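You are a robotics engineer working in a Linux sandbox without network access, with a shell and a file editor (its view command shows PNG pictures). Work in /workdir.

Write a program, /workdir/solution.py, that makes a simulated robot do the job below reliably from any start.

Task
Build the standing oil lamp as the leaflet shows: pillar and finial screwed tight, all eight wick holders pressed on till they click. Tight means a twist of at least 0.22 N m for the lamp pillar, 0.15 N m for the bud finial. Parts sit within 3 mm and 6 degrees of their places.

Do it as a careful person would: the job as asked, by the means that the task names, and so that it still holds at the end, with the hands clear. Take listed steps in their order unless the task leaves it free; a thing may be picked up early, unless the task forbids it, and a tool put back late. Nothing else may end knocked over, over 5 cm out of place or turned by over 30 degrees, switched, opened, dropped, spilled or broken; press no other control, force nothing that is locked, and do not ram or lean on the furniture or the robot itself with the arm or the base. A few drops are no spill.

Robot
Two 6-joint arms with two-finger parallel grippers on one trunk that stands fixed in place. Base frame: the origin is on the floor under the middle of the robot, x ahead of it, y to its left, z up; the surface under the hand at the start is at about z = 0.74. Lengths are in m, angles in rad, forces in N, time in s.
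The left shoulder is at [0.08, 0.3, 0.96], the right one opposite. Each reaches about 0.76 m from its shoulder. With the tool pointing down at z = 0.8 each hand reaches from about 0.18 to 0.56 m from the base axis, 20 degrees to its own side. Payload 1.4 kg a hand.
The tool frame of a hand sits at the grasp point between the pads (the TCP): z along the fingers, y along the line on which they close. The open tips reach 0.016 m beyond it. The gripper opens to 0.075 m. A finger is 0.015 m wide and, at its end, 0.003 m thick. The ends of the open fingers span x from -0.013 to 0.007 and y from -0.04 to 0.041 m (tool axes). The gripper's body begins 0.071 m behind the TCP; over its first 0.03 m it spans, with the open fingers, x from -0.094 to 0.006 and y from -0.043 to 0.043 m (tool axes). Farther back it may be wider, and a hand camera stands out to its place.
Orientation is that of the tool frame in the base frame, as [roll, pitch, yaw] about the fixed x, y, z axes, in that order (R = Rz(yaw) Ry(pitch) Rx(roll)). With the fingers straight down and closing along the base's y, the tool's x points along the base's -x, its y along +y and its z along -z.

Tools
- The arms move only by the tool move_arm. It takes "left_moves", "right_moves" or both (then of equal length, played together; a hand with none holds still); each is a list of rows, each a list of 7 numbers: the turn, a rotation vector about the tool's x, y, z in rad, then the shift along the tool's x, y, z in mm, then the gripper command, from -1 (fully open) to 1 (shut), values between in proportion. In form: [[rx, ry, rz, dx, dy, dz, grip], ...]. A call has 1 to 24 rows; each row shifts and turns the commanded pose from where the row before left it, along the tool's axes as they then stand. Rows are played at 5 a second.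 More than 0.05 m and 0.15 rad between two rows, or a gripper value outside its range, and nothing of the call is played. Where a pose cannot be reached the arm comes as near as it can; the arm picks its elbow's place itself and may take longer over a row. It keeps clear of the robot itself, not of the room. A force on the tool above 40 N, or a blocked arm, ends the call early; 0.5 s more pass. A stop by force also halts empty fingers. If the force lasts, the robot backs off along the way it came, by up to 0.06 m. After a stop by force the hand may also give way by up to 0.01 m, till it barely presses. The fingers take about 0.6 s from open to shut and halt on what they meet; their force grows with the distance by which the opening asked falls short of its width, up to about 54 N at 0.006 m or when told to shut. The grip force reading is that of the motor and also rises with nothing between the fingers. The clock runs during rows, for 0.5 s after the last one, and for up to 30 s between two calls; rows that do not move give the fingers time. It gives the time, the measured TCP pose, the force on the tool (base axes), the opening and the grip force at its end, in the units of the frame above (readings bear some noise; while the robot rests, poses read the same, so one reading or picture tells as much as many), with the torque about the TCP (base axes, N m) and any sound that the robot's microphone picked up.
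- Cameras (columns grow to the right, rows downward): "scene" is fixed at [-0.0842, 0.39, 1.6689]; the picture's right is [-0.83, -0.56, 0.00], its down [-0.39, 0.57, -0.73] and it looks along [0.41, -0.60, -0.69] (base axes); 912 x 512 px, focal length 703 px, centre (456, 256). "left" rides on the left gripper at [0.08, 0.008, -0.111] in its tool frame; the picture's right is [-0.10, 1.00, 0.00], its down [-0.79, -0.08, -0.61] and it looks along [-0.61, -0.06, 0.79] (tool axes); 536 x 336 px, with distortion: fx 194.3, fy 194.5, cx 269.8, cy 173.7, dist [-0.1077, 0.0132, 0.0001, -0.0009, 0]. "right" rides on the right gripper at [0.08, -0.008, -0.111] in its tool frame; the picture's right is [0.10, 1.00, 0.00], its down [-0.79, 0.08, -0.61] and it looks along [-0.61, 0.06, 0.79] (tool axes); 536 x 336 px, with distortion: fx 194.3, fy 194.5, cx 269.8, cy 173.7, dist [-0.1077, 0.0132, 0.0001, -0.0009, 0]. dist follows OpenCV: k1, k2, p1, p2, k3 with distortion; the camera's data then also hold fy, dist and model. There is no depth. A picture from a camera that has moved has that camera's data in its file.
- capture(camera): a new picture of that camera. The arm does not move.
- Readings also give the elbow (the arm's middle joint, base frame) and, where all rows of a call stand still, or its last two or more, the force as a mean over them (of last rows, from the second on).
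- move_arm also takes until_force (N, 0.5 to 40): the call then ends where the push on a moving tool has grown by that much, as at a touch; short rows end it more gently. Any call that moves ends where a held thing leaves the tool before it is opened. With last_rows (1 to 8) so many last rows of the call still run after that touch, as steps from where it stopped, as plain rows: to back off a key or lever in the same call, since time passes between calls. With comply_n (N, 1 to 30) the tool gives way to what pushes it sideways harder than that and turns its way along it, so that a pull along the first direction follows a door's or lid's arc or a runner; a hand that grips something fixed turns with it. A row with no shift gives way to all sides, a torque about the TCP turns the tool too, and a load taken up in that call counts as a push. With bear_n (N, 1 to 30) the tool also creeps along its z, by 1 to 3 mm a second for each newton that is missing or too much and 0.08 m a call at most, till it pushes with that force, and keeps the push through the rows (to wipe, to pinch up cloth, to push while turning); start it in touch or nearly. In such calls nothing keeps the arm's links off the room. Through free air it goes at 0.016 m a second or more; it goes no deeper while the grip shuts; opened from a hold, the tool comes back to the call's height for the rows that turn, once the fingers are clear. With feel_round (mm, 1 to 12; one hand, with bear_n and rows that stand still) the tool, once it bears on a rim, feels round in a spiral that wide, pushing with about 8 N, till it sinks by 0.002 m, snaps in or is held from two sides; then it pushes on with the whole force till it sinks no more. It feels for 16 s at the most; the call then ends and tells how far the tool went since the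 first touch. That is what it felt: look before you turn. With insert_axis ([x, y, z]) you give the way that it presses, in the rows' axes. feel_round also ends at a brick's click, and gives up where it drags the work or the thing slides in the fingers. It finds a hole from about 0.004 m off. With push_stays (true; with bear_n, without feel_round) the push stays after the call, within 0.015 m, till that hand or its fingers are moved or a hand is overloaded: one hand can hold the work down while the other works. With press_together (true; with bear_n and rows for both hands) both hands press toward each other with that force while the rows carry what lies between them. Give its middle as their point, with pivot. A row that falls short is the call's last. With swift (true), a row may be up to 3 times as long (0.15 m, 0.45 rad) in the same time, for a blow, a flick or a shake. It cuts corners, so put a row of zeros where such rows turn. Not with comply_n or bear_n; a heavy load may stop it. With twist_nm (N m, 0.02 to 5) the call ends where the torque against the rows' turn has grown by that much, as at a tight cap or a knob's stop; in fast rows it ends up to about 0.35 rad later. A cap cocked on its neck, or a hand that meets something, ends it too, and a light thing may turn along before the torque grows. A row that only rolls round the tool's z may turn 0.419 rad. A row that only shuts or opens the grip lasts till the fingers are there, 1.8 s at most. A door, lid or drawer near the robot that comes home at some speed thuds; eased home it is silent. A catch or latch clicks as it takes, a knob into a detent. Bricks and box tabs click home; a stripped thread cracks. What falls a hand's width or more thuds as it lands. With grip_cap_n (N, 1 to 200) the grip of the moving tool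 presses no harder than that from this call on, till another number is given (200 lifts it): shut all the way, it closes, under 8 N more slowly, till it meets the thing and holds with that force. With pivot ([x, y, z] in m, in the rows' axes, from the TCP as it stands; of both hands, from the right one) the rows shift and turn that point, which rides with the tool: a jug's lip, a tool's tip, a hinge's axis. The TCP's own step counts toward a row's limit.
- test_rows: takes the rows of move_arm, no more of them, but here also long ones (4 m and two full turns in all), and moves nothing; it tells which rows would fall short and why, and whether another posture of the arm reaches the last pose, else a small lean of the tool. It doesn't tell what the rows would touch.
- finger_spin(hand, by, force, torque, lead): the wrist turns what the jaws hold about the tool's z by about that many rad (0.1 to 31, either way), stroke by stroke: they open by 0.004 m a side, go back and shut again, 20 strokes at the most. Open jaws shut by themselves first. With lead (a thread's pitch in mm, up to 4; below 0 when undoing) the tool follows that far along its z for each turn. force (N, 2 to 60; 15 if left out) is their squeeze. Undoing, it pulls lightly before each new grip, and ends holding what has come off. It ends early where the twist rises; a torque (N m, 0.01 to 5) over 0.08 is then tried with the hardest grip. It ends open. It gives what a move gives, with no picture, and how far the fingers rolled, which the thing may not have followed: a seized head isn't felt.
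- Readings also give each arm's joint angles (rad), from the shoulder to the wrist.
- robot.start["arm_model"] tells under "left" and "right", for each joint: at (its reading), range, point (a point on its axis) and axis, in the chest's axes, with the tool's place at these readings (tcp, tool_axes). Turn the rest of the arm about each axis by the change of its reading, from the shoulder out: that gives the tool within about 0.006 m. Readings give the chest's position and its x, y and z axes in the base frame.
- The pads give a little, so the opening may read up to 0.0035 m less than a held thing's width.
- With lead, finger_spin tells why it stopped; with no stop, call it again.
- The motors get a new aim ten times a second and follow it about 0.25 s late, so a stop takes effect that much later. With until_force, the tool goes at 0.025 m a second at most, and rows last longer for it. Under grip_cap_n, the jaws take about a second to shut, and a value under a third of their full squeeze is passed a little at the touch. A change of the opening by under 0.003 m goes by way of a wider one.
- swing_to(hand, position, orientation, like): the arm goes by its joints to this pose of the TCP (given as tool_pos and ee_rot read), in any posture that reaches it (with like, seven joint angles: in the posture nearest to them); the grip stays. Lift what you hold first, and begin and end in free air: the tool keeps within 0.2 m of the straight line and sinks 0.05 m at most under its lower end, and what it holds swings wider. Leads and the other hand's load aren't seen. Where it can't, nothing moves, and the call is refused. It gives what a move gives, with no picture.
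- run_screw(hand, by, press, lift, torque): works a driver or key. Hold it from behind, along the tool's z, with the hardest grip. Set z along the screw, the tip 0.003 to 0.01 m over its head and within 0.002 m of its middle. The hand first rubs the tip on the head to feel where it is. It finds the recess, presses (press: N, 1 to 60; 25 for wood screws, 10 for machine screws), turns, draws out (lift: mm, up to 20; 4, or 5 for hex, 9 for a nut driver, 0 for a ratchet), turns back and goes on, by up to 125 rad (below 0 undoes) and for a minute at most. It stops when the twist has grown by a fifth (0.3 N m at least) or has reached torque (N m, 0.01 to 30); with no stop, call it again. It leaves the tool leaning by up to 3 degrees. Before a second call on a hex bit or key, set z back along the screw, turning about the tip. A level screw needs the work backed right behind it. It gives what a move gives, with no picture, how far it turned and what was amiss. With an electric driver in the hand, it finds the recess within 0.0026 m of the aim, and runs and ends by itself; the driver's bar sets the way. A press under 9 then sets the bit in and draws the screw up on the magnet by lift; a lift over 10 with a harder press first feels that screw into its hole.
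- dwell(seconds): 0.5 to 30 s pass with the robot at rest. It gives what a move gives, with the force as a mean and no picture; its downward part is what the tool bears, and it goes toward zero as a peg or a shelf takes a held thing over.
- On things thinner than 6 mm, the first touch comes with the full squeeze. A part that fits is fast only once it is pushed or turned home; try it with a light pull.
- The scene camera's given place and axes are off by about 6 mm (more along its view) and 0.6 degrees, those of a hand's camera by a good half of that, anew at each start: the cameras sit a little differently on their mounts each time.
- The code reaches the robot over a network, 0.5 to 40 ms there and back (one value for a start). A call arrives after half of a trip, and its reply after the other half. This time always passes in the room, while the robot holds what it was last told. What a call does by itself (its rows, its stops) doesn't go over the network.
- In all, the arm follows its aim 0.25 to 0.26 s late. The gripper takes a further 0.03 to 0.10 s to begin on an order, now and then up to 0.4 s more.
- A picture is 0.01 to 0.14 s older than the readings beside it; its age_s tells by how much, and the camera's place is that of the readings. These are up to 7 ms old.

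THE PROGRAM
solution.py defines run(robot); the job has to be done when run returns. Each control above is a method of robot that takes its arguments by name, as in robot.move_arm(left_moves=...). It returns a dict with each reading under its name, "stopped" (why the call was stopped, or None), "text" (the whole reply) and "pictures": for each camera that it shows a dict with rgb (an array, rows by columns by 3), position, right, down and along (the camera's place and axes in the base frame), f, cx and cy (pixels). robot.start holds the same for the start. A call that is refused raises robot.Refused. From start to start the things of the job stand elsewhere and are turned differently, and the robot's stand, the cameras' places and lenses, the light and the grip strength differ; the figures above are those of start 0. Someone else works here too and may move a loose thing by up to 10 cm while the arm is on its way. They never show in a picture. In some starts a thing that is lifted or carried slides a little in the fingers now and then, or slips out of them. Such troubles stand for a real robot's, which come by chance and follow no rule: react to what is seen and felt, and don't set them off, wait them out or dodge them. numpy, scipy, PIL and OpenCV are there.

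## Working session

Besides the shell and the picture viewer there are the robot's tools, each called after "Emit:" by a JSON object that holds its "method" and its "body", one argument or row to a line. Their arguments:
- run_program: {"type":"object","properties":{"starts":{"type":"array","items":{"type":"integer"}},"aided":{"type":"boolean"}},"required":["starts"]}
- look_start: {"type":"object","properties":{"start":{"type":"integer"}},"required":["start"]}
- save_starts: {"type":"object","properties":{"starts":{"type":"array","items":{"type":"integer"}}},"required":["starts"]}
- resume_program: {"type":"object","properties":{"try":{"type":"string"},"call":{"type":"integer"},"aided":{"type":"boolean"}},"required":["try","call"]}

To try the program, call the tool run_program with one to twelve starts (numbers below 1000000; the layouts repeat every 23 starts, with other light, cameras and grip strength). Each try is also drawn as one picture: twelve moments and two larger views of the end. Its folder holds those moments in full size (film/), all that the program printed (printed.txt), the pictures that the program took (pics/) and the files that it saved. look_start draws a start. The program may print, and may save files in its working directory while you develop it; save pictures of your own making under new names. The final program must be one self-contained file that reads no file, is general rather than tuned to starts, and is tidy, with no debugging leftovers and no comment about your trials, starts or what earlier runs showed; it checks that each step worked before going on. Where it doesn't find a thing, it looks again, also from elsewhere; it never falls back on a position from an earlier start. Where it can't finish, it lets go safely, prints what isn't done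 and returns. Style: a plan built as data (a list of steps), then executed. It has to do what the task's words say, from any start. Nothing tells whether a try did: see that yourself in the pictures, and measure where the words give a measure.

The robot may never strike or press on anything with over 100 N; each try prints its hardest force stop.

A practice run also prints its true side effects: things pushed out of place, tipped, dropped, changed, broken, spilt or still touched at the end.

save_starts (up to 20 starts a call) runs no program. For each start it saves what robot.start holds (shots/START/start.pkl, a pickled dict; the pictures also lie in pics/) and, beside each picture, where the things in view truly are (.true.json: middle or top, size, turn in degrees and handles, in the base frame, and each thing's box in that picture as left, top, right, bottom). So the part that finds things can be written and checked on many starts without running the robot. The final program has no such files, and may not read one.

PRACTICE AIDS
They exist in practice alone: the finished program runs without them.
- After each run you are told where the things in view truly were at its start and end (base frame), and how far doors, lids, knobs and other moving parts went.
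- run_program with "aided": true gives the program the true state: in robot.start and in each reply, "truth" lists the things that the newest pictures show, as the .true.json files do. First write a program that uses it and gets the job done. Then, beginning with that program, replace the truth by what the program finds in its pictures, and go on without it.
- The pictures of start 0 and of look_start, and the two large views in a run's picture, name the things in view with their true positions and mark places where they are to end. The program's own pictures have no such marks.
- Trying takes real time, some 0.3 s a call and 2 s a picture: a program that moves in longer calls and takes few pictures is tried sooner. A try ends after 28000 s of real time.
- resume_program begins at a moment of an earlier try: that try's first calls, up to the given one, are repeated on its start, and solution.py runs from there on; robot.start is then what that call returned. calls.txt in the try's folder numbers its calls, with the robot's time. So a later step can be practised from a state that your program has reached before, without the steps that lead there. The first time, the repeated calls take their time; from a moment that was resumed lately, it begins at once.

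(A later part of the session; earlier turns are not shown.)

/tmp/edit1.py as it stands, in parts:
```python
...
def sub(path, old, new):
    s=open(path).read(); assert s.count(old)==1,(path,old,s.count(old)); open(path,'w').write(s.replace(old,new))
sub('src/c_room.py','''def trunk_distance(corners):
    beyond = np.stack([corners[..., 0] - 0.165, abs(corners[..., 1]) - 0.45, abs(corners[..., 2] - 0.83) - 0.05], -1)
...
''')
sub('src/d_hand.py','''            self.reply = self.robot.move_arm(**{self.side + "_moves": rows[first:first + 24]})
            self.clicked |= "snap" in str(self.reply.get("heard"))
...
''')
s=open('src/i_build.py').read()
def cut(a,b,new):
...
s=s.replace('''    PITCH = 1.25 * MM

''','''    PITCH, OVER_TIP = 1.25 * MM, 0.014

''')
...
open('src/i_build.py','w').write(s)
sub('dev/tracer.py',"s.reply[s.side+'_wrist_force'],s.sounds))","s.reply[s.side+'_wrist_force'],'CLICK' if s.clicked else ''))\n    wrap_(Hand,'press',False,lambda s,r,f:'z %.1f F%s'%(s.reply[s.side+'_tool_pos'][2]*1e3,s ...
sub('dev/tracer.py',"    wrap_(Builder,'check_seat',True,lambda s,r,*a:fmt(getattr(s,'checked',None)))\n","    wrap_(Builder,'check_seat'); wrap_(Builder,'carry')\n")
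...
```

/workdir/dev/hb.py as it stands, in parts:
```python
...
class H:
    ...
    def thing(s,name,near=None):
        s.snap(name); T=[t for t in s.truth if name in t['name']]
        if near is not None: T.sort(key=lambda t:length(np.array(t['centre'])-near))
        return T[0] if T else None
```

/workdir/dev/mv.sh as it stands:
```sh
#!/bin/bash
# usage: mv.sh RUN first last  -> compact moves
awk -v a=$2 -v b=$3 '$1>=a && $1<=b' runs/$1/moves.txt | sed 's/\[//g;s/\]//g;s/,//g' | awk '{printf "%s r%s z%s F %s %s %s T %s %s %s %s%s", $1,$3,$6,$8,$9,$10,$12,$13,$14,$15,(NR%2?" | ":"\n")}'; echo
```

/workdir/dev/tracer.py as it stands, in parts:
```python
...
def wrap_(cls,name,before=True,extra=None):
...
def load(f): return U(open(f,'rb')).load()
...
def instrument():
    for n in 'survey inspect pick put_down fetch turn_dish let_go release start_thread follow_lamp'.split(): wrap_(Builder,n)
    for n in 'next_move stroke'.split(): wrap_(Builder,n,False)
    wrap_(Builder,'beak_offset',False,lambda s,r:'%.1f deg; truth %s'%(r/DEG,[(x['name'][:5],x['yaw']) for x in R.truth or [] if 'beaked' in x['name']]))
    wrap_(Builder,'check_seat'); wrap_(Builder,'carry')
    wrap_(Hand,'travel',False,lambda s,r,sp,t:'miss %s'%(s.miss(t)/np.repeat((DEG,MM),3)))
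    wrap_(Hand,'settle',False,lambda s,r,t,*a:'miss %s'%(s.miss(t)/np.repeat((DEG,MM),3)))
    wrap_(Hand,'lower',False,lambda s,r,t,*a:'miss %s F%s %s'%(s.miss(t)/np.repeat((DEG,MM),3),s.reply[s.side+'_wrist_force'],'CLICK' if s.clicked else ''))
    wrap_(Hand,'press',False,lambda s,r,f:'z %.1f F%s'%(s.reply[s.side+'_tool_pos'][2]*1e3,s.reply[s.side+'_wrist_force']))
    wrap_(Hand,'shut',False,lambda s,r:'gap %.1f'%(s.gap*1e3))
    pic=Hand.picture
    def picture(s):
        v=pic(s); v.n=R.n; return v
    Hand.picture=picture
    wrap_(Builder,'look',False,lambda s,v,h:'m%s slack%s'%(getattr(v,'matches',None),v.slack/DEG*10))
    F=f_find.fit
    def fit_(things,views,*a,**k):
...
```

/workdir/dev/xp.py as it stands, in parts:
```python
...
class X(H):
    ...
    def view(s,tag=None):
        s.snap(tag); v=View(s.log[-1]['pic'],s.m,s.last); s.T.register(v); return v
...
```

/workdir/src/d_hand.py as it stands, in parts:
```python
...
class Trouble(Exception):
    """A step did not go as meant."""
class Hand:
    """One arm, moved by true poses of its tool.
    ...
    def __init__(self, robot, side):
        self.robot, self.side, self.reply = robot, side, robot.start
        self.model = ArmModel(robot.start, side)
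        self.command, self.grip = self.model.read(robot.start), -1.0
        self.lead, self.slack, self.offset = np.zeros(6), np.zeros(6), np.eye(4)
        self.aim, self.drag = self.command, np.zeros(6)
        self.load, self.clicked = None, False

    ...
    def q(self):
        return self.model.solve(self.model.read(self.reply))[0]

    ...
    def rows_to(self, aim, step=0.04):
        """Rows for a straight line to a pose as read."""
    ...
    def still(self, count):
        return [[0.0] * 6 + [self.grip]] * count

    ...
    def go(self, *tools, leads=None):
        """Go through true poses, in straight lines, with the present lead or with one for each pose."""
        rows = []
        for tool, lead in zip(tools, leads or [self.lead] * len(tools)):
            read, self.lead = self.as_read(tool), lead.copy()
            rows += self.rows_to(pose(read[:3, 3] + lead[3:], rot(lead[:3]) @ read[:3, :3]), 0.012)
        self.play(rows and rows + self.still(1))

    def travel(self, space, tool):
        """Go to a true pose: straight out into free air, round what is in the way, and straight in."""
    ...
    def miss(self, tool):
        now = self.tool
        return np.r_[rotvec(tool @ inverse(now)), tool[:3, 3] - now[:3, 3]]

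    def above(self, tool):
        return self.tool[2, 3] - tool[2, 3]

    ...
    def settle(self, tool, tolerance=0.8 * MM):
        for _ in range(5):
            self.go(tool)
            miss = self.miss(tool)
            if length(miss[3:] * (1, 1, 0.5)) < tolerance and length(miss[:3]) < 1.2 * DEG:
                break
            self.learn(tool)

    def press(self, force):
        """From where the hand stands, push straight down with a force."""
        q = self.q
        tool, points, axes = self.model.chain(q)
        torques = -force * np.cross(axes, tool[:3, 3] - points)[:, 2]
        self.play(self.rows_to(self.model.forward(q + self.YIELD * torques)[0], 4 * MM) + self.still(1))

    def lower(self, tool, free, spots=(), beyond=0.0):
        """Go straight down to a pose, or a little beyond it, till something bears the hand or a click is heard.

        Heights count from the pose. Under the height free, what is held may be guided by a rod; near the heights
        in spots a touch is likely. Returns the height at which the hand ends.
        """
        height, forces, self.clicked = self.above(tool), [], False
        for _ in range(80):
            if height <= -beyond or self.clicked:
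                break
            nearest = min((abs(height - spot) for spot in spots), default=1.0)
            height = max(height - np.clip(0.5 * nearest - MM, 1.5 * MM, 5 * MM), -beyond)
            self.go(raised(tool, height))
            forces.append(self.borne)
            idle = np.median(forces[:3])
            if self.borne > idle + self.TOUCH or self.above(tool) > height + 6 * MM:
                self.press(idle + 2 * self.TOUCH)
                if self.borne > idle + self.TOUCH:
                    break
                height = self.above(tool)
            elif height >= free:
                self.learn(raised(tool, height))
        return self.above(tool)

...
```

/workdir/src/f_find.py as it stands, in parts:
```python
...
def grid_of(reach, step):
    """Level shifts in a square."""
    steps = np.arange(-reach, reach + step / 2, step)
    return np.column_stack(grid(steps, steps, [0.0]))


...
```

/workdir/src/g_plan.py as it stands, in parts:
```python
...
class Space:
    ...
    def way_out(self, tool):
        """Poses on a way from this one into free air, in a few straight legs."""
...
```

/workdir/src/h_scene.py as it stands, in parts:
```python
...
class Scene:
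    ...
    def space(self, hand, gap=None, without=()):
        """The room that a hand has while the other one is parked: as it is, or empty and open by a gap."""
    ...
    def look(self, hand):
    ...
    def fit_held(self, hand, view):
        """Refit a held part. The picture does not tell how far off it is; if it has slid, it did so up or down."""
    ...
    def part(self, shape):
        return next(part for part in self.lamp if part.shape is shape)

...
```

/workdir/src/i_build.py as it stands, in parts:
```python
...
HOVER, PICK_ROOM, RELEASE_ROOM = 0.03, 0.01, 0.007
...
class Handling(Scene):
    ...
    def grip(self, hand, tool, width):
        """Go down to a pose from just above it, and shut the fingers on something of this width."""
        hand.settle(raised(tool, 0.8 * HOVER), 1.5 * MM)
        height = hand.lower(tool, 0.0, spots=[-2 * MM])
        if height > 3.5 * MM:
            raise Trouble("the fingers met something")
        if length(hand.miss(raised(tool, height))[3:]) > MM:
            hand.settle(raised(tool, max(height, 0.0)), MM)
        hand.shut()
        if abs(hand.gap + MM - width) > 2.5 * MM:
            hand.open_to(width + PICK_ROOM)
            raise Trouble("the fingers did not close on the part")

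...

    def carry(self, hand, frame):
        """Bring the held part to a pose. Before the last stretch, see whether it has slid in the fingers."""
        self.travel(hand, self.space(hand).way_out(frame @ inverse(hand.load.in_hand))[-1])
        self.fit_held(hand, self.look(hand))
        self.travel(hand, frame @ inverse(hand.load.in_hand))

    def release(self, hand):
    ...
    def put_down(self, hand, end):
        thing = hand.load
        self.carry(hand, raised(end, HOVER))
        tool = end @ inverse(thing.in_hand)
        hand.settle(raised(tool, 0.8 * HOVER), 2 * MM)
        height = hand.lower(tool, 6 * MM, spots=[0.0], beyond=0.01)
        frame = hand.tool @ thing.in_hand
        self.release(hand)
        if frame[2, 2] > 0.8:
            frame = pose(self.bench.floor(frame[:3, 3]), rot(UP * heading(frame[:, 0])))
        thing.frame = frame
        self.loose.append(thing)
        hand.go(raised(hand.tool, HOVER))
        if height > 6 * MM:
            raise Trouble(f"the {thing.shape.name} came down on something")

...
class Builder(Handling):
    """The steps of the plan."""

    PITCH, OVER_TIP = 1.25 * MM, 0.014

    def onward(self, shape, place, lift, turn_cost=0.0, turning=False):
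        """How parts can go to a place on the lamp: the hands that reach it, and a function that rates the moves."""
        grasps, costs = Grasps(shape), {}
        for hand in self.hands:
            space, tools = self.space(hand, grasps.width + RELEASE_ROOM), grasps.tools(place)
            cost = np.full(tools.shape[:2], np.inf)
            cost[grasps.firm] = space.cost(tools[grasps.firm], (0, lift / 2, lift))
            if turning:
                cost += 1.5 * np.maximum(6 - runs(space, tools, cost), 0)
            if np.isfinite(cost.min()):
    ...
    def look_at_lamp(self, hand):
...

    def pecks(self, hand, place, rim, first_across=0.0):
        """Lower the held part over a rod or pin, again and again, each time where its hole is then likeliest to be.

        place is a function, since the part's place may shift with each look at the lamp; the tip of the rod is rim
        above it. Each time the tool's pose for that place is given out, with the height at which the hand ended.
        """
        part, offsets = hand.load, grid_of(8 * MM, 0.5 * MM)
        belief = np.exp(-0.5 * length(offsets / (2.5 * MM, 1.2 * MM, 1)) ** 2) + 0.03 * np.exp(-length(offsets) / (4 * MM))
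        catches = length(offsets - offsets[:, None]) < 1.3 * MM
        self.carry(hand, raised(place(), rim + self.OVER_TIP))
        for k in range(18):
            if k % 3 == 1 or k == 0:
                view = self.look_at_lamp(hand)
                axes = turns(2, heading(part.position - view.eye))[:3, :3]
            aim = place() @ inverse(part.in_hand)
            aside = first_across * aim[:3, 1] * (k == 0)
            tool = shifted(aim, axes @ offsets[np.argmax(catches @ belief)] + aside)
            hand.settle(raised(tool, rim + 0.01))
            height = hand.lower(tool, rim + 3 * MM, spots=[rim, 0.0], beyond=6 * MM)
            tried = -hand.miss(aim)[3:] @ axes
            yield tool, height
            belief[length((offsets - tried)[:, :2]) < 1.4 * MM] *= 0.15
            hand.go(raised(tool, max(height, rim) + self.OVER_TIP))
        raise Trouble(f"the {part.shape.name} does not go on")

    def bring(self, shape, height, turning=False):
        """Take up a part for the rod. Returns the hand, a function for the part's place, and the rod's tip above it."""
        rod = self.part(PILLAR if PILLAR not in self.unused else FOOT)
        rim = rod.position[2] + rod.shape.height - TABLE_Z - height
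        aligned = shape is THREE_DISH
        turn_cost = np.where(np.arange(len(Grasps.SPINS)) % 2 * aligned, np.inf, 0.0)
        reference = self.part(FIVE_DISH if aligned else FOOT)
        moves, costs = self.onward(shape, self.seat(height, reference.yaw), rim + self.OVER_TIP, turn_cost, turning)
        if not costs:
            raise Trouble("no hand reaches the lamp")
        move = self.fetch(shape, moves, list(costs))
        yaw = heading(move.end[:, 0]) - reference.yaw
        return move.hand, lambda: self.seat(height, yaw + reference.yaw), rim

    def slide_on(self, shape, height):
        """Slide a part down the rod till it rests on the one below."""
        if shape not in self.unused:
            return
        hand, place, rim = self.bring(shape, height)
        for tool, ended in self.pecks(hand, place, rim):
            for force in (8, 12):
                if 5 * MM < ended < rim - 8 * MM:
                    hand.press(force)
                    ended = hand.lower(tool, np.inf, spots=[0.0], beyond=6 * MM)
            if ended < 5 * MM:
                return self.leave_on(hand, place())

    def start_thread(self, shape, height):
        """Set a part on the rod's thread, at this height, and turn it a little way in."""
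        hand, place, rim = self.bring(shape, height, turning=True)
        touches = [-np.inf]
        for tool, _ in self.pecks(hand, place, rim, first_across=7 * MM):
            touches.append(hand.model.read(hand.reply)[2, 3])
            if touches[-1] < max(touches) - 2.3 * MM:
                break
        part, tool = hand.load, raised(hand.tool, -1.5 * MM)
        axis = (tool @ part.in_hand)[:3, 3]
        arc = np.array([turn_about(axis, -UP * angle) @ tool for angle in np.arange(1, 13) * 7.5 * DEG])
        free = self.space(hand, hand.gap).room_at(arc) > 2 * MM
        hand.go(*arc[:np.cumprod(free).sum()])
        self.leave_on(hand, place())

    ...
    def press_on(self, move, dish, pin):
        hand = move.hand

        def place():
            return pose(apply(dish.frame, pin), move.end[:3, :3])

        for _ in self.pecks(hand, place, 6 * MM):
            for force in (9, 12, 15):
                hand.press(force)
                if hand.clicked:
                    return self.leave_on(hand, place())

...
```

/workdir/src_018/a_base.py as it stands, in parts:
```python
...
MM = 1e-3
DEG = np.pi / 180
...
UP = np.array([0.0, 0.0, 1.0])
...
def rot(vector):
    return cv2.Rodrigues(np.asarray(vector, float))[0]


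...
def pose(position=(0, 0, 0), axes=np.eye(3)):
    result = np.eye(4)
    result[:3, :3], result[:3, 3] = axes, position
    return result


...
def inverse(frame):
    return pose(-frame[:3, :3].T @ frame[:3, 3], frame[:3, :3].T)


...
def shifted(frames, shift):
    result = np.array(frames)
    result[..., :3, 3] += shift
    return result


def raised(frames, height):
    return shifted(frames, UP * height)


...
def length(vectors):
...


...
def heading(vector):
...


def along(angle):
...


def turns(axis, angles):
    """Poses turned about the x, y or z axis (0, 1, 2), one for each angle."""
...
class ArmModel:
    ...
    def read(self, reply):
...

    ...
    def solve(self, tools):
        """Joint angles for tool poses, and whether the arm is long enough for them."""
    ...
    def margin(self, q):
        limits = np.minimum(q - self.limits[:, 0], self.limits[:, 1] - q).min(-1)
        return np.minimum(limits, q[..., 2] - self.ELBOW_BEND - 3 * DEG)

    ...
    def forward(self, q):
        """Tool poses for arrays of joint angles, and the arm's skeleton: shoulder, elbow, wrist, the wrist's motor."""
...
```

```bash
cd /workdir; cat > /tmp/edit5.py <<'EOF'
exec(open('/tmp/edit1.py').read().split("sub('src/c_room.py'")[0])
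sub('src/d_hand.py','''    def press(self, force):
        """From where the hand stands, push straight down with a force."""
''','''    def press(self, force, shift=0.0):
        """From where the hand stands, push straight down with a force, and rub sideways by a shift."""
''')
sub('src/d_hand.py','''        self.play(self.rows_to(self.model.forward(q + self.YIELD * torques)[0], 4 * MM) + self.still(1))
''','''        self.play(self.rows_to(shifted(self.model.forward(q + self.YIELD * torques)[0], shift), 4 * MM) + self.still(1))

    def rub(self, force, toward):
        """Rub what is held round on what it rests on, beginning in a direction. True as soon as it sinks."""
        self.press(force)
        top = self.tool
        for angle in toward + np.array([0, 135, 225, 315, 45]) * DEG:
            self.press(force, along(angle) * (2.5 * MM if angle == toward else 3.5 * MM))
            if self.above(top) < -2 * MM:
                return True
        return False
''')
sub('src/i_build.py','''    def pecks(self, hand, place, rim, first_across=0.0):''','''    def pecks(self, hand, place, rim, rubbing, first_across=0.0):''')
sub('src/i_build.py','''        catches = length(offsets - offsets[:, None]) < 1.3 * MM
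''','''        catches = length(offsets - offsets[:, None]) < (2.2 * MM if rubbing else 1.3 * MM)
''')
sub('src/i_build.py','''                axes = turns(2, heading(part.position - view.eye))[:3, :3]
''','''                away = heading(part.position - view.eye)
                axes = rot(UP * away)
''')
sub('src/i_build.py','''            tried = -hand.miss(aim)[3:] @ axes
            yield tool, height
            belief[length((offsets - tried)[:, :2]) < 1.4 * MM] *= 0.15
''','''            tried = np.argmin(length(offsets + hand.miss(aim)[3:] @ axes * (1, 1, 0)))
            if rubbing and height > rim - 8 * MM and not aside.any() and hand.rub(6, away):
                tool = shifted(tool, hand.miss(tool)[3:] * (-1, -1, 0))
                height = hand.lower(tool, np.inf, spots=[0.0], beyond=6 * MM)
            yield tool, height
            belief[catches[tried]] *= 0.15
''')
sub('src/i_build.py','in self.pecks(hand, place, rim):','in self.pecks(hand, place, rim, rubbing=True):')
sub('src/i_build.py','in self.pecks(hand, place, rim, first_across=7 * MM):','in self.pecks(hand, place, rim, rubbing=True, first_across=7 * MM):')
sub('src/i_build.py','in self.pecks(hand, place, 6 * MM):','in self.pecks(hand, place, 6 * MM, rubbing=False):')
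sub('dev/tracer.py',"lambda s,r,f:'z %.1f F%s'%(s.reply[s.side+'_tool_pos'][2]*1e3,s.reply[s.side+'_wrist_force']))","""lambda s,r,*f:'%s F%s'%(np.array(s.reply[s.side+'_tool_pos'])*1e3,s.reply[s.side+'_wrist_force']))
    wrap_(Hand,'rub',False)
    play=Hand.play; J=open('joints.txt','w')
    def play_(s,rows):
        try: play(s,rows)
        finally: print(R.n,len(rows),*np.round(np.r_[s.model.solve(s.aim)[0],s.drag,s.model.solve(s.command)[0]-s.q]/DEG,3),*np.round(s.lead[3:]*1e3,1),file=J,flush=True)
    Hand.play=play_""")
EOF
python3 /tmp/edit5.py; cat > solution.py <<'EOF'
import sys
sys.path.insert(0,'/workdir/dev')
import tracer
def run(robot):
    tracer.run(robot,resume='/workdir/runs/021_start7/ck1.pkl',attempts=1,last=2)
EOF
grep "===== 1" runs/021_start7/log.txt
```

```text
  50  120 ===== 1 slide the drip plate on
```

Emit:
{"method": "resume_program", "body": {
  "try": "021_start7",
  "call": 50,
  "aided": true
}}

```text
start 7: the program ran to its end; ended at 227 s after 112 calls; force stops 0; side effects: none; picture: runs/022_start7/film.png
truly, at the start (base frame, m): oil lamp foot middle [0.52, 0.166, 0.797], turned -45.0 degrees; drip plate middle [0.62, 0.073, 0.752], turned 130.0 degrees; pot-shaped knop middle [0.191, 0.19, 0.755], turned 71.0 degrees; ribbed ring middle [0.288, 0.317, 0.749], turned -55.0 degrees; five-beaked oil dish middle [0.406, 0.279, 0.752], turned -47.0 degrees; lamp baluster middle [0.29, 0.212, 0.756], turned 148.0 degrees; three-beaked oil dish middle [0.689, -0.136, 0.751], turned -63.0 degrees; lamp pillar middle [0.786, 0.05, 0.804], turned 16.0 degrees; bud finial middle [0.533, -0.017, 0.764], turned -80.0 degrees; wick holder middle [0.34, 0.131, 0.755], turned 13.0 degrees; wick holder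 middle [0.496, 0.064, 0.755], turned -68.0 degrees; wick holder middle [0.341, 0.066, 0.755], turned -49.0 degrees; wick holder middle [0.476, -0.1, 0.755], turned -26.0 degrees; wick holder middle [0.574, -0.049, 0.755], turned -27.0 degrees; wick holder middle [0.325, 0.383, 0.755], turned 137.0 degrees; wick holder middle [0.345, 0.198, 0.755], turned 142.0 degrees
truly, at the end (base frame, m): oil lamp foot middle [0.52, 0.166, 0.797], turned -45.0 degrees; drip plate middle [0.52, 0.167, 0.784], turned 154.0 degrees; pot-shaped knop middle [0.191, 0.19, 0.755], turned 71.0 degrees; ribbed ring middle [0.288, 0.317, 0.749], turned -55.0 degrees; five-beaked oil dish middle [0.406, 0.279, 0.752], turned -47.0 degrees; lamp baluster middle [0.29, 0.212, 0.756], turned 148.0 degrees; three-beaked oil dish middle [0.689, -0.136, 0.751], turned -63.0 degrees; lamp pillar middle [0.786, 0.05, 0.804], turned 16.0 degrees; bud finial middle [0.533, -0.017, 0.764], turned -80.0 degrees; wick holder middle [0.34, 0.131, 0.755], turned 13.0 degrees; wick holder middle [0.496, 0.064, 0.755], turned -68.0 degrees; wick holder middle [0.341, 0.066, 0.755], turned -49.0 degrees; wick holder middle [0.476, -0.1, 0.755], turned -26.0 degrees; wick holder middle [0.574, -0.049, 0.755], turned -27.0 degrees; wick holder middle [0.345, 0.198, 0.755], turned 142.0 degrees; wick holder middle [0.256, 0.116, 0.755], turned 13.0 degrees
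done 162 calls 210 s
```

```bash
cd /workdir; grep "lower\|press\|rub\|settle" runs/022_start7/log.txt | cut -c1-150; awk '$1>=58 && $1<=80 {printf "%s r%s aim %6.2f %6.2f %6.2f %6.2f| drag %5.2f %5.2f %5.2f %5.2f %5.2f| cmd-q %5.2f %5.2f %5.2f %5.2f %5.2f| lead %s %s %s\n",$1,$2,$3,$4,$5,$6,$9,$10,$11,$12,$13,$15,$16,$17,$18,$19,$21,$22,$23}' runs/022_start7/joints.txt
```

```text
  59   88    settle(T[608.6  93.8 808.5]/t25 0.002) -> None miss [ 0.  -0.2 -0.1  0.7 -0.   1.2]
  62   90   settle(T[613.4  92.7 788.5]/t25 0.0015) -> None miss [ 0.2  0.1 -0.2 -0.7  0.1 -0.7]
  69   96   lower(T[613.4  92.7 764.5]/t25 0) -> -0.004213 miss [-0.2 -1.2 -0.1  3.4 -1.8  4.2] F[5.5, -2.5, -0.4] 
  74  100   settle(T[613.4  92.7 764.5]/t25 0.001) -> None miss [-0.4 -0.7 -0.1  2.9 -0.8  3.9]
  84  113   settle(T[508.  181.  897.4]/t25 0.002) -> None miss [-0.2 -0.5  0.2  1.3 -0.2  1.6]
  88  118 settle(T[507.9 181.  885.4]/t25) -> None miss [-0.3 -0.3  0.1  0.2 -0.1 -0.5]
  95  125  press(3.3) -> None [516.4 159.6 883.7] F[-4.0, 1.8, 2.2]
  95  125 lower(T[507.9 181.  793.4]/t25 0.085) -> 0.08039 miss [ -0.2  -0.3   0.1   0.3   1.3 -80.4] F[-4.0, 1.8, 2.2] 
  96  126  press(6) -> None [516.1 159.1 883.2] F[-0.1, 1.0, 6.7]
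  97  127  press(6 [0. 0. 0.]) -> None [516.6 160.4 883.3] F[0.0, -1.0, 7.9]
  98  128  press(6 [-0.  0.  0.]) -> None [516.5 161.8 884.1] F[2.5, -1.6, 5.8]
  99  130  press(6 [-0. -0.  0.]) -> None [515.9 159.4 884.2] F[-1.5, 0.6, 2.7]
 100  131  press(6 [ 0. -0.  0.]) -> None [516.2 159.1 883.2] F[-4.2, 1.6, 6.4]
 101  132  press(6 [0. 0. 0.]) -> None [516.9 162.1 883.3] F[-3.0, -0.1, 5.7]
 101  132 rub(6 0.108) -> False 
 108  142 settle(T[509.2 181.8 885.4]/t25) -> None miss [-0.2  0.2  0.2 -0.8  1.  -0.6]
 115  150  press(2.5) -> None [517.3 161.7 884.2] F[-1.7, 0.4, 2.3]
 115  150 lower(T[509.2 181.8 793.4]/t25 0.085) -> 0.08052 miss [ -0.2  -0.4   0.1   0.8  -0.2 -80.5] F[-1.7, 0.4, 2.3] 
 116  151  press(6) -> None [516.7 160.7 883.3] F[0.4, -0.2, 8.9]
 117  152  press(6 [0. 0. 0.]) -> None [517.1 160.9 883.1] F[-5.7, 1.8, 6.5]
 118  154  press(6 [-0.  0.  0.]) -> None [516.8 161.4 884.1] F[2.8, -1.9, 6.7]
 119  155  press(6 [-0. -0.  0.]) -> None [516.  159.2 884.3] F[3.1, 0.1, 6.0]
 120  157  press(6 [ 0. -0.  0.]) -> None [516.3 159.1 883.4] F[-2.8, 1.8, 7.6]
 121  159  press(6 [0. 0. 0.]) -> None [517.1 162.  883.1] F[0.3, -0.5, 7.7]
 121  159 rub(6 0.1134) -> False 
 126  164 settle(T[504.3 180.8 885.4]/t25) -> None miss [-0.3 -0.2  0.3 -0.3  0.2  0.6]
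 135  178  press(2.8) -> None [511.6 160.9 880.8] F[1.9, -0.3, -1.4]
 158  205  press(2.8) -> None [511.5 159.2 802.9] F[2.1, -1.0, 2.4]
 158  205 lower(T[504.3 180.8 793.4]/t25 0.085) -> -0.0005593 miss [-0.   0.1 -0.   1.7  0.7  0.6] F[2.1, -1.0, 2.4] 
58 r2 aim  23.25  71.02  31.95  49.08| drag -0.05 -0.15  0.06 -0.36 -0.30| cmd-q  0.04 -0.19 -0.17 -0.35 -0.32| lead -2.4 0.8 -3.6
59 r2 aim  23.36  71.13  31.19  49.23| drag  0.05  0.15 -0.06  0.36  0.30| cmd-q  0.09  0.12 -0.14  0.38  0.34| lead -0.6 -0.4 -0.6
60 r3 aim  23.31  73.57  29.86  48.12| drag -0.05  0.15 -0.06 -0.36  0.11| cmd-q  0.11  0.43 -0.65 -0.26  0.17| lead -0.6 -0.4 -0.6
62 r2 aim  23.29  74.74  28.50  48.30| drag -0.05  0.15 -0.06  0.36  0.04| cmd-q  0.04  0.37 -0.32  0.71  0.08| lead -0.6 -0.4 -0.6
63 r2 aim  23.30  74.77  29.42  47.35| drag -0.02  0.15  0.06 -0.36  0.06| cmd-q  0.04 -0.75  0.91 -1.22  0.15| lead -0.6 -0.4 -0.6
64 r2 aim  23.35  74.50  30.50  45.98| drag  0.05 -0.15  0.06 -0.36  0.30| cmd-q  0.08 -0.40  0.05 -1.06  0.54| lead 1.2 -0.9 2.8
65 r2 aim  23.30  75.59  29.37  46.02| drag -0.05  0.15 -0.06  0.03  0.07| cmd-q -0.02  0.85 -1.23  0.63  0.20| lead 2.5 -1.0 3.2
66 r2 aim  23.31  74.77  32.71  43.50| drag  0.04 -0.15  0.06 -0.36  0.11| cmd-q  0.10  0.24 -0.82  0.04  0.30| lead 1.1 -0.4 0.6
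67 r2 aim  23.32  74.78  33.23  42.97| drag  0.05  0.03  0.06 -0.36  0.16| cmd-q  0.07  0.33 -0.15  0.51  0.24| lead 1.0 -0.4 0.6
68 r2 aim  23.24  75.02  33.30  43.40| drag -0.05  0.15  0.06  0.36 -0.30| cmd-q -0.06 -0.16  0.32  0.30 -0.38| lead -1.6 0.6 -1.3
69 r2 aim  23.24  75.72  31.71  44.29| drag -0.04  0.15 -0.06  0.36 -0.30| cmd-q  0.03 -0.34  0.06 -0.17 -0.23| lead -0.6 0.2 0.4
70 r2 aim  23.34  75.45  31.88  43.74| drag  0.05 -0.15  0.06 -0.36  0.30| cmd-q -0.09 -0.20 -0.43 -0.35  0.15| lead 1.4 -0.9 2.9
71 r2 aim  23.26  75.64  31.46  43.97| drag -0.05  0.15 -0.06  0.36 -0.09| cmd-q -0.12 -0.25 -0.07 -0.15 -0.15| lead 2.0 -0.3 3.1
72 r2 aim  23.25  76.22  30.07  44.77| drag -0.05  0.15 -0.06  0.36 -0.12| cmd-q -0.07  0.85 -1.25  1.16 -0.24| lead 2.8 -0.6 4.0
73 r2 aim  23.25  76.02  31.08  44.35| drag -0.05 -0.15  0.06 -0.36 -0.30| cmd-q -0.06  0.18  0.09 -0.23 -0.39| lead 0.8 -0.2 0.9
74 r2 aim  23.27  75.08  33.58  42.79| drag  0.05 -0.15  0.06 -0.36 -0.19| cmd-q -0.02 -0.79  1.03 -1.46 -0.38| lead -0.7 0.2 -1.8
75 r3 aim  23.27  75.08  33.58  42.79| drag  0.05 -0.15  0.06 -0.36 -0.19| cmd-q  0.06 -0.74  1.21 -1.23 -0.17| lead 1.0 -0.3 0.6
76 r4 aim  23.28  74.39  27.73  48.95| drag  0.05  0.15 -0.06  0.36  0.30| cmd-q -0.07  0.40 -1.18  0.17  0.20| lead 1.0 -0.3 0.6
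77 r0 aim  23.28  74.39  27.73  48.95| drag  0.05  0.15 -0.06  0.36  0.30| cmd-q -0.07  0.40 -1.18  0.17  0.20| lead 1.0 -0.3 0.6
78 r9 aim  18.76  32.38  82.23  41.29| drag -0.05 -0.15  0.06 -0.36  0.30| cmd-q -0.15 -0.87  0.61 -1.95  0.68| lead 0.0 0.0 0.0
80 r3 aim  19.05  31.89  79.96  45.85| drag  0.05 -0.15 -0.06  0.36 -0.30| cmd-q -0.21 -0.72 -0.06 -0.20 -0.27| lead 0.0 0.0 0.0
```

```bash
cd /workdir; cat > dev/jt.py <<'EOF'
import sys; sys.path.insert(0,'/workdir/dev')
from tracer import *
k,n,b=load(sys.argv[1]); m=b.hands[sys.argv[5]=='L'].model
d=np.array([l.split() for l in open(sys.argv[2])],float); d=d[(d[:,0]>=int(sys.argv[3]))&(d[:,0]<=int(sys.argv[4]))]
cmd=(d[:,2:8]+d[:,8:14])*DEG; q=cmd-d[:,14:20]*DEG
def c(q):
    T=m.forward(q)[0]; p=T[:,:3,3]-m.base
    return np.c_[length(p[:,:2])*1e3,T[:,2,3]*1e3,q[:,1:4].sum(1)/DEG]
A,C,Q=c(d[:,2:8]*DEG),c(cmd),c(q)
for i in range(len(d)): print(int(d[i,0]),'aim',A[i],'cmd',C[i],'meas',Q[i],'meas-cmd',Q[i]-C[i])
EOF
OMP_NUM_THREADS=1 python3 dev/jt.py runs/021_start7/ck1.pkl runs/022_start7/joints.txt 57 75 L; dev/mv.sh 022_start7 57 75
```

```text
57 aim [599.  820.3 151.4] cmd [601.1 822.7 150.9] meas [603.  826.6 150.3] meas-cmd [ 1.9  3.9 -0.6]
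58 aim [596.5 816.7 152. ] cmd [598.2 818.4 151.6] meas [595.5 815.  152.3] meas-cmd [-2.6 -3.4  0.7]
59 aim [598.6 819.7 151.6] cmd [597.1 818.1 152. ] meas [598.3 819.  151.6] meas-cmd [ 1.3  0.9 -0.4]
60 aim [602.1 804.2 151.5] cmd [603.4 803.5 151.3] meas [601.  803.8 151.7] meas-cmd [-2.4  0.3  0.5]
62 aim [603.6 799.8 151.5] cmd [601.9 798.2 152. ] meas [604.6 801.1 151.2] meas-cmd [ 2.7  2.9 -0.8]
63 aim [603.7 795.5 151.5] cmd [604.4 794.1 151.4] meas [601.  790.1 152.4] meas-cmd [-3.4 -4.   1.1]
64 aim [605.5 793.9 151. ] cmd [607.1 795.6 150.5] meas [601.9 790.3 151.9] meas-cmd [-5.2 -5.3  1.4]
65 aim [606.8 789.2 151. ] cmd [606.5 788.  151.1] meas [606.5 790.5 150.8] meas-cmd [ 0.   2.5 -0.3]
66 aim [605.4 781.8 151. ] cmd [607.  783.5 150.5] meas [604.4 781.3 151.1] meas-cmd [-2.6 -2.2  0.5]
67 aim [605.2 779.4 151. ] cmd [606.3 779.2 150.7] meas [608.7 782.4 150. ] meas-cmd [ 2.5  3.2 -0.7]
68 aim [602.4 776.  151.7] cmd [600.3 773.6 152.3] meas [602.4 774.3 151.8] meas-cmd [ 2.1  0.6 -0.5]
69 aim [603.5 776.8 151.7] cmd [601.9 775.1 152.2] meas [600.3 771.8 152.6] meas-cmd [-1.6 -3.3  0.4]
70 aim [605.9 779.3 151.1] cmd [607.5 781.  150.6] meas [603.6 776.  151.6] meas-cmd [-3.9 -5.   1. ]
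71 aim [606.2 779.5 151.1] cmd [604.4 777.8 151.5] meas [602.8 774.7 152. ] meas-cmd [-1.7 -3.1  0.5]
72 aim [607.  780.4 151.1] cmd [605.3 778.7 151.5] meas [607.3 781.8 150.8] meas-cmd [ 2.1  3.1 -0.8]
73 aim [605.1 777.3 151.4] cmd [606.8 779.  151. ] meas [606.7 781.  151. ] meas-cmd [-0.1  2.  -0. ]
74 aim [603.5 774.6 151.4] cmd [605.2 776.3 151. ] meas [601.2 772.2 152.2] meas-cmd [-4.  -4.1  1.2]
75 aim [603.5 774.6 151.4] cmd [605.2 776.3 151. ] meas [603.1 774.  151.8] meas-cmd [-2.1 -2.3  0.8]
57 r2 z826.6 F -5.6 2.3 -0.2 T 0.0 -0.06 -0.03 g35.1 | 58 r2 z815. F 5.7 -2.4 0.1 T 0.04 0.01 -0.03 g35.1
59 r2 z819. F -4.1 2.4 -1.2 T -0.01 -0.02 -0.01 g35.1 | 60 r3 z803.8 F 2.5 -1.2 -0.9 T 0.03 0.05 -0.01 g35.1
62 r2 z801.1 F -5.7 2.1 0.3 T 0.0 -0.06 0.04 g35.1 | 63 r2 z790.1 F 5.3 -2.1 -0.6 T -0.01 0.05 0.01 g35.1
64 r2 z790.3 F 5.3 -1.7 -1.3 T 0.0 0.03 0.04 g35.1 | 65 r2 z790.5 F -4.8 2.1 0.7 T -0.03 0.0 0.02 g35.1
66 r2 z781.3 F 5.2 -2.7 -1.0 T 0.02 0.05 0.02 g35.1 | 67 r2 z782.4 F -2.7 1.7 0.9 T -0.03 -0.03 -0.01 g35.1
68 r2 z774.3 F 2.1 -0.8 0.4 T 0.01 -0.03 -0.03 g35.1 | 69 r2 z771.8 F 5.5 -2.5 -0.4 T 0.02 0.02 0.04 g35.1
70 r2 z776. F 7.2 -1.7 -1.7 T -0.01 0.07 -0.01 g35.1 | 71 r2 z774.7 F 3.9 -1.7 -0.8 T -0.02 0.04 0.05 g35.1
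72 r2 z781.8 F -7.0 2.0 0.8 T -0.04 -0.04 0.02 g35.1 | 73 r2 z781. F 1.4 -0.3 0.3 T 0.03 -0.01 0.01 g35.1
74 r2 z772.2 F 5.8 -1.8 -1.7 T 0.04 0.02 0.02 g35.1 | 75 r3 z774. F 5.3 -2.4 0.9 T 0.04 0.03 -0.02 g24.3
```

```bash
cd /workdir; cat > solution.py <<'EOF'
import numpy as np
from scipy.spatial.transform import Rotation as Ro
np.set_printoptions(precision=2,suppress=True,linewidth=200)
def run(robot):
    r0=robot.start; A=Ro.from_euler('xyz',r0['left_ee_rot']).as_matrix(); g=1-2*.0354/.075
    p0=np.array(r0['left_tool_pos']); q0=np.array(r0['left_joint angles'])
    def mv(tag,dz,still):
        r=robot.move_arm(left_moves=[[0,0,0,*(A.T@[0,0,dz]),g]]+[[0]*6+[g]]*still)
        print(tag,dz,'t%.1f'%r['time_s'],(np.array(r['left_tool_pos'])-p0)*1e3,np.degrees(np.array(r['left_joint angles'])-q0)[[1,3,4]],r['left_wrist_force'])
    for k in range(5): mv('A',0,0)
    for k in range(5): mv('B',2,1)
    for k in range(3): mv('A',0,0)
    for k in range(5): mv('C',-2,1)
    for k in range(3): mv('A',0,0)
    for k in range(5): mv('D',2,5)
    for k in range(5): mv('E',-2,5)
EOF
```

```text
(no output)
```

Emit:
{"method": "resume_program", "body": {
  "try": "022_start7",
  "call": 62,
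  "aided": true
}}

```text
start 7: the program ran to its end; ended at 161 s after 31 calls; force stops 0; side effects: none; picture: runs/023_start7/film.png
truly, at the start (base frame, m): oil lamp foot middle [0.52, 0.166, 0.797], turned -45.0 degrees; drip plate middle [0.62, 0.073, 0.752], turned 130.0 degrees; pot-shaped knop middle [0.191, 0.19, 0.755], turned 71.0 degrees; ribbed ring middle [0.288, 0.317, 0.749], turned -55.0 degrees; five-beaked oil dish middle [0.406, 0.279, 0.752], turned -47.0 degrees; lamp baluster middle [0.29, 0.212, 0.756], turned 148.0 degrees; three-beaked oil dish middle [0.689, -0.136, 0.751], turned -63.0 degrees; lamp pillar middle [0.786, 0.05, 0.804], turned 16.0 degrees; bud finial middle [0.533, -0.017, 0.764], turned -80.0 degrees; wick holder middle [0.34, 0.131, 0.755], turned 13.0 degrees; wick holder middle [0.496, 0.064, 0.755], turned -68.0 degrees; wick holder middle [0.341, 0.066, 0.755], turned -49.0 degrees; wick holder middle [0.476, -0.1, 0.755], turned -26.0 degrees; wick holder middle [0.574, -0.049, 0.755], turned -27.0 degrees; wick holder middle [0.325, 0.383, 0.755], turned 137.0 degrees; wick holder middle [0.345, 0.198, 0.755], turned 142.0 degrees
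truly, at the end (base frame, m): oil lamp foot middle [0.52, 0.166, 0.797], turned -45.0 degrees; drip plate middle [0.62, 0.073, 0.752], turned 130.0 degrees; pot-shaped knop middle [0.191, 0.19, 0.755], turned 71.0 degrees; ribbed ring middle [0.288, 0.317, 0.749], turned -55.0 degrees; five-beaked oil dish middle [0.406, 0.279, 0.752], turned -47.0 degrees; lamp baluster middle [0.29, 0.212, 0.756], turned 148.0 degrees; three-beaked oil dish middle [0.689, -0.136, 0.751], turned -63.0 degrees; lamp pillar middle [0.786, 0.05, 0.804], turned 16.0 degrees; bud finial middle [0.533, -0.017, 0.764], turned -80.0 degrees; wick holder middle [0.34, 0.131, 0.755], turned 13.0 degrees; wick holder middle [0.496, 0.064, 0.755], turned -68.0 degrees; wick holder middle [0.341, 0.066, 0.755], turned -49.0 degrees; wick holder middle [0.476, -0.1, 0.755], turned -26.0 degrees; wick holder middle [0.574, -0.049, 0.755], turned -27.0 degrees; wick holder middle [0.325, 0.383, 0.755], turned 137.0 degrees; wick holder middle [0.345, 0.198, 0.755], turned 142.0 degrees
A 0 t126.6 [-0.1  0.   0. ] [0.   0.   0.11] [-5.5, 2.3, 0.7]
A 0 t127.3 [-0.1  0.   0. ] [0.   0.   0.11] [-3.7, 1.9, 0.0]
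A 0 t128.1 [0. 0. 0.] [ 0.   -0.11  0.11] [-4.8, 1.6, 0.9]
A 0 t128.8 [ 0.   0.  -0.1] [ 0.   -0.11  0.11] [-4.8, 0.8, 0.5]
A 0 t129.6 [ 0.   0.  -0.1] [ 0.   -0.11  0.11] [-4.0, 2.1, 0.0]
B 2 t130.5 [-0.7 -0.1 -0.8] [ 0.   -0.11  0.17] [2.6, -0.8, 0.8]
B 2 t131.5 [ 0.3 -1.1  4.4] [ 0.11 -1.32  0.97] [-4.8, 2.1, 0.2]
B 2 t132.4 [-0.6 -0.9  4.3] [ 0.11 -1.32  1.26] [-2.0, 0.4, 0.1]
B 2 t133.4 [-0.5 -1.3  7.5] [ 0.   -1.83  1.66] [-4.7, 2.1, 0.4]
B 2 t134.3 [ 0.6 -1.7  9.8] [ 0.   -2.18  1.89] [-4.1, 2.1, 0.0]
A 0 t135.1 [-0.4 -1.1 10.1] [ 0.23 -2.81  2.46] [-4.7, 2.2, 1.1]
A 0 t135.8 [-0.4 -1.1 10.1] [ 0.23 -2.81  2.46] [-4.4, 2.1, 0.1]
A 0 t136.6 [-0.4 -1.1 10. ] [ 0.23 -2.81  2.46] [-4.3, 2.2, 1.2]
C -2 t137.5 [-6.5  1.6  0. ] [ 0.11 -0.8   2.29] [5.0, -2.2, -1.2]
C -2 t138.4 [-5.5  0.9 -0.6] [ 0.   -0.52  1.78] [4.2, -1.9, 0.1]
C -2 t139.4 [-5.4  1.4 -2.4] [ 0.11 -0.29  1.49] [5.1, -1.7, -0.3]
C -2 t140.3 [-4.4  1.4 -2.9] [ 0.23 -0.23  1.2 ] [1.3, -0.8, 0.0]
C -2 t141.3 [-6.   1.4 -7.5] [0.23 0.8  0.57] [5.0, -3.2, -0.4]
A 0 t142.0 [-5.7  1.3 -7.4] [0.23 0.8  0.46] [5.3, -2.5, -1.4]
A 0 t142.8 [-5.7  1.3 -7.3] [0.11 0.8  0.46] [4.9, -1.8, -1.0]
A 0 t143.5 [-5.7  1.3 -7.3] [0.11 0.8  0.46] [5.2, -3.1, -0.2]
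D 2 t145.3 [-4.9  1.4 -4.9] [-0.11  0.8   0.46] [-0.4, 0.0, -1.2]
D 2 t147.0 [-1.9 -0.2  0. ] [-0.29  0.29  0.29] [-1.2, 2.2, -1.0]
D 2 t148.8 [-0.8 -1.1  3.9] [ 0.11 -1.32  1.26] [2.1, -0.4, -0.5]
D 2 t150.5 [-0.4 -0.9  7.6] [-0.11 -1.83  1.66] [-5.2, 1.7, 0.6]
D 2 t152.3 [-1.3  0.1  5.8] [ 0.69 -2.92  2.69] [2.8, -1.1, -0.1]
E -2 t154.0 [-0.7 -0.5  7.5] [ 0.23 -2.29  2.18] [-4.5, 2.0, 0.7]
E -2 t155.8 [-4.4  1.1 -0.2] [ 0.69 -1.83  2.46] [3.6, -3.1, -1.3]
E -2 t157.5 [-5.3  0.8 -2.3] [ 0.29 -0.63  1.66] [-1.0, -0.9, -1.5]
E -2 t159.2 [-5.7  1.  -5.8] [0.4  0.   1.09] [0.0, 0.5, -1.5]
E -2 t161.0 [-5.8  1.  -7.7] [0.11 0.97 0.29] [6.1, -2.7, -0.7]
```

```bash
cd /workdir; cat > /tmp/edit6.py <<'EOF'
exec(open('/tmp/edit1.py').read().split("sub('src/c_room.py'")[0])
sub('src/a_base.py','np.minimum(limits, q[..., 2] - self.ELBOW_BEND - 3 * DEG)','np.minimum(limits, (q[..., 2] - self.ELBOW_BEND - 2 * DEG) / 2)')
s=open('src/d_hand.py').read()
i=s.index('    def rub('); j=s.index('    def lower(')
s=s[:i]+s[j:]
open('src/d_hand.py','w').write(s)
sub('src/d_hand.py','self.load, self.clicked = None, False','self.load, self.clicked, self.resting = None, False, False')
sub('src/d_hand.py','''        height, forces, self.clicked = self.above(tool), [], False
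        for _ in range(80):
            if height <= -beyond or self.clicked:
                break
''','''        height, forces, self.clicked, self.resting = self.above(tool), [], False, False
        for _ in range(80):
            if height <= -beyond or self.clicked or self.resting:
                break
''')
sub('src/d_hand.py','''                if self.borne > idle + self.TOUCH:
                    break
                height = self.above(tool)
''','''                height, self.resting = self.above(tool), self.borne > idle + self.TOUCH
''')
sub('src/i_build.py','''        if height > 3.5 * MM:
            raise Trouble("the fingers met something")
        if length(hand.miss(raised(tool, height))[3:]) > MM:
            hand.settle(raised(tool, max(height, 0.0)), MM)
''','''        if hand.resting and height > 3.5 * MM:
            raise Trouble("the fingers met something")
        if not hand.resting and length(hand.miss(tool)[3:]) > 1.5 * MM:
            hand.settle(tool, 1.5 * MM)
''')
sub('src/i_build.py','''    def carry(self, hand, frame):
        """Bring the held part to a pose. Before the last stretch, see whether it has slid in the fingers."""
        self.travel(hand, self.space(hand).way_out(frame @ inverse(hand.load.in_hand))[-1])
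        self.fit_held(hand, self.look(hand))
        self.travel(hand, frame @ inverse(hand.load.in_hand))
''','''    def approach(self, hand, frame):
        """Bring the held part as near to a pose as there is free air, where a slide in the fingers does no harm."""
        self.travel(hand, self.space(hand).way_out(frame @ inverse(hand.load.in_hand))[-1])
''')
sub('src/i_build.py','''        self.carry(hand, raised(end, HOVER))
        tool = end @ inverse(thing.in_hand)
''','''        self.approach(hand, raised(end, HOVER))
        self.fit_held(hand, self.look(hand))
        tool = end @ inverse(thing.in_hand)
        self.travel(hand, raised(tool, HOVER))
''')
s=open('src/i_build.py').read()
i=s.index('    def pecks('); j=s.index('    def bring(')
s=s[:i]+'''    def pecks(self, hand, place, rim, rubs=(), first_aside=0.0):
        """Lower the held part over a rod or pin, again and again, each time where its hole is then likeliest to be.

        place is a function, since the part's place may shift with each look at the lamp; the tip of the rod is rim
        above it. Each time the tool's pose for that place is given out, with the height at which the hand ended.
        """
        part, offsets = hand.load, grid_of(8 * MM, 0.5 * MM)
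        belief = np.exp(-0.5 * length(offsets / (3 * MM, 1.2 * MM, 1)) ** 2) + 0.03 * np.exp(-length(offsets) / (4 * MM))
        catches = length(offsets - offsets[:, None]) < 1.3 * MM
        self.approach(hand, raised(place(), rim + self.OVER_TIP))
        self.look_at_lamp(hand)
        self.travel(hand, raised(place() @ inverse(part.in_hand), rim + self.OVER_TIP))
        for k in range(16):
            if k % 3 == 1 or k == 0:
                view = self.look_at_lamp(hand)
                axes = rot(UP * heading(part.position - view.eye))
            aim = place() @ inverse(part.in_hand)
            aside = first_aside * aim[:3, 1] * (k == 0)
            tool = shifted(aim, axes @ offsets[np.argmax(catches @ belief)] + aside)
            hand.settle(raised(tool, rim + 0.01))
            height, tried = hand.lower(tool, rim + 3 * MM, spots=[rim, 0.0], beyond=6 * MM), [hand.tool]
            for rub in rubs if height > rim - 8 * MM and not aside.any() else ():
                hand.press(6, rot(UP * heading(part.position - hand.model.base)) @ rub)
                tried.append(hand.tool)
                if hand.above(tool) < height - 2.5 * MM:
                    tool = shifted(tool, hand.miss(tool)[3:] * (-1, -1, 0))
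                    height = hand.lower(tool, np.inf, spots=[0.0], beyond=6 * MM)
                    break
            yield tool, height
            spots = (np.array(tried) - aim)[:, :3, 3] @ axes * (1, 1, 0)
            belief[length(offsets - spots[:, None]).min(0) < 1.3 * MM] *= 0.15
            hand.go(raised(tool, max(height, rim) + self.OVER_TIP))
        raise Trouble(f"the {part.shape.name} does not go on")

'''+s[j:]
s=s.replace('''    PITCH, OVER_TIP = 1.25 * MM, 0.014
''','''    PITCH, OVER_TIP = 1.25 * MM, 0.014
    # away from the arm's base, where the joints' friction takes up most of the way, and across
    RUBS = np.array([(0, 2, 0), (0, -4, 0), (-5, 1, 0), (-2, 2, 0), (7, -1, 0), (3, -2, 0), (0, 0, 0)]) * MM
''')
s=s.replace('rim, rubbing=True)','rim, self.RUBS)').replace('rim, rubbing=True, first_across=7 * MM)','rim, self.RUBS, first_aside=7 * MM)').replace(', rubbing=False)',')')
open('src/i_build.py','w').write(s)
sub('dev/tracer.py',"    wrap_(Hand,'rub',False)\n","")
sub('dev/tracer.py',"wrap_(Builder,'carry')","wrap_(Builder,'approach')")
EOF
python3 /tmp/edit6.py; cp dev/wrapper.py solution.py; cd src && OMP_NUM_THREADS=1 python3 -c "import i_build"
```

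```text
(no output)
```

```bash
cd /workdir; ls; wc -l src/*.py; cat solution.py; ls runs | tail -5
```

```text
dev
pics
runs
shots
solution.py
src
src_018
start0
view
   472 src/a_base.py
   159 src/b_shapes.py
    97 src/c_room.py
   185 src/d_hand.py
   126 src/e_bench.py
   181 src/f_find.py
   131 src/g_plan.py
   202 src/h_scene.py
   514 src/i_build.py
  2067 total
import sys
sys.path.insert(0,'/workdir/dev')
import tracer
def run(robot):
    tracer.run(robot,attempts=3)
020_start0
021_start1
021_start7
022_start7
023_start7
```

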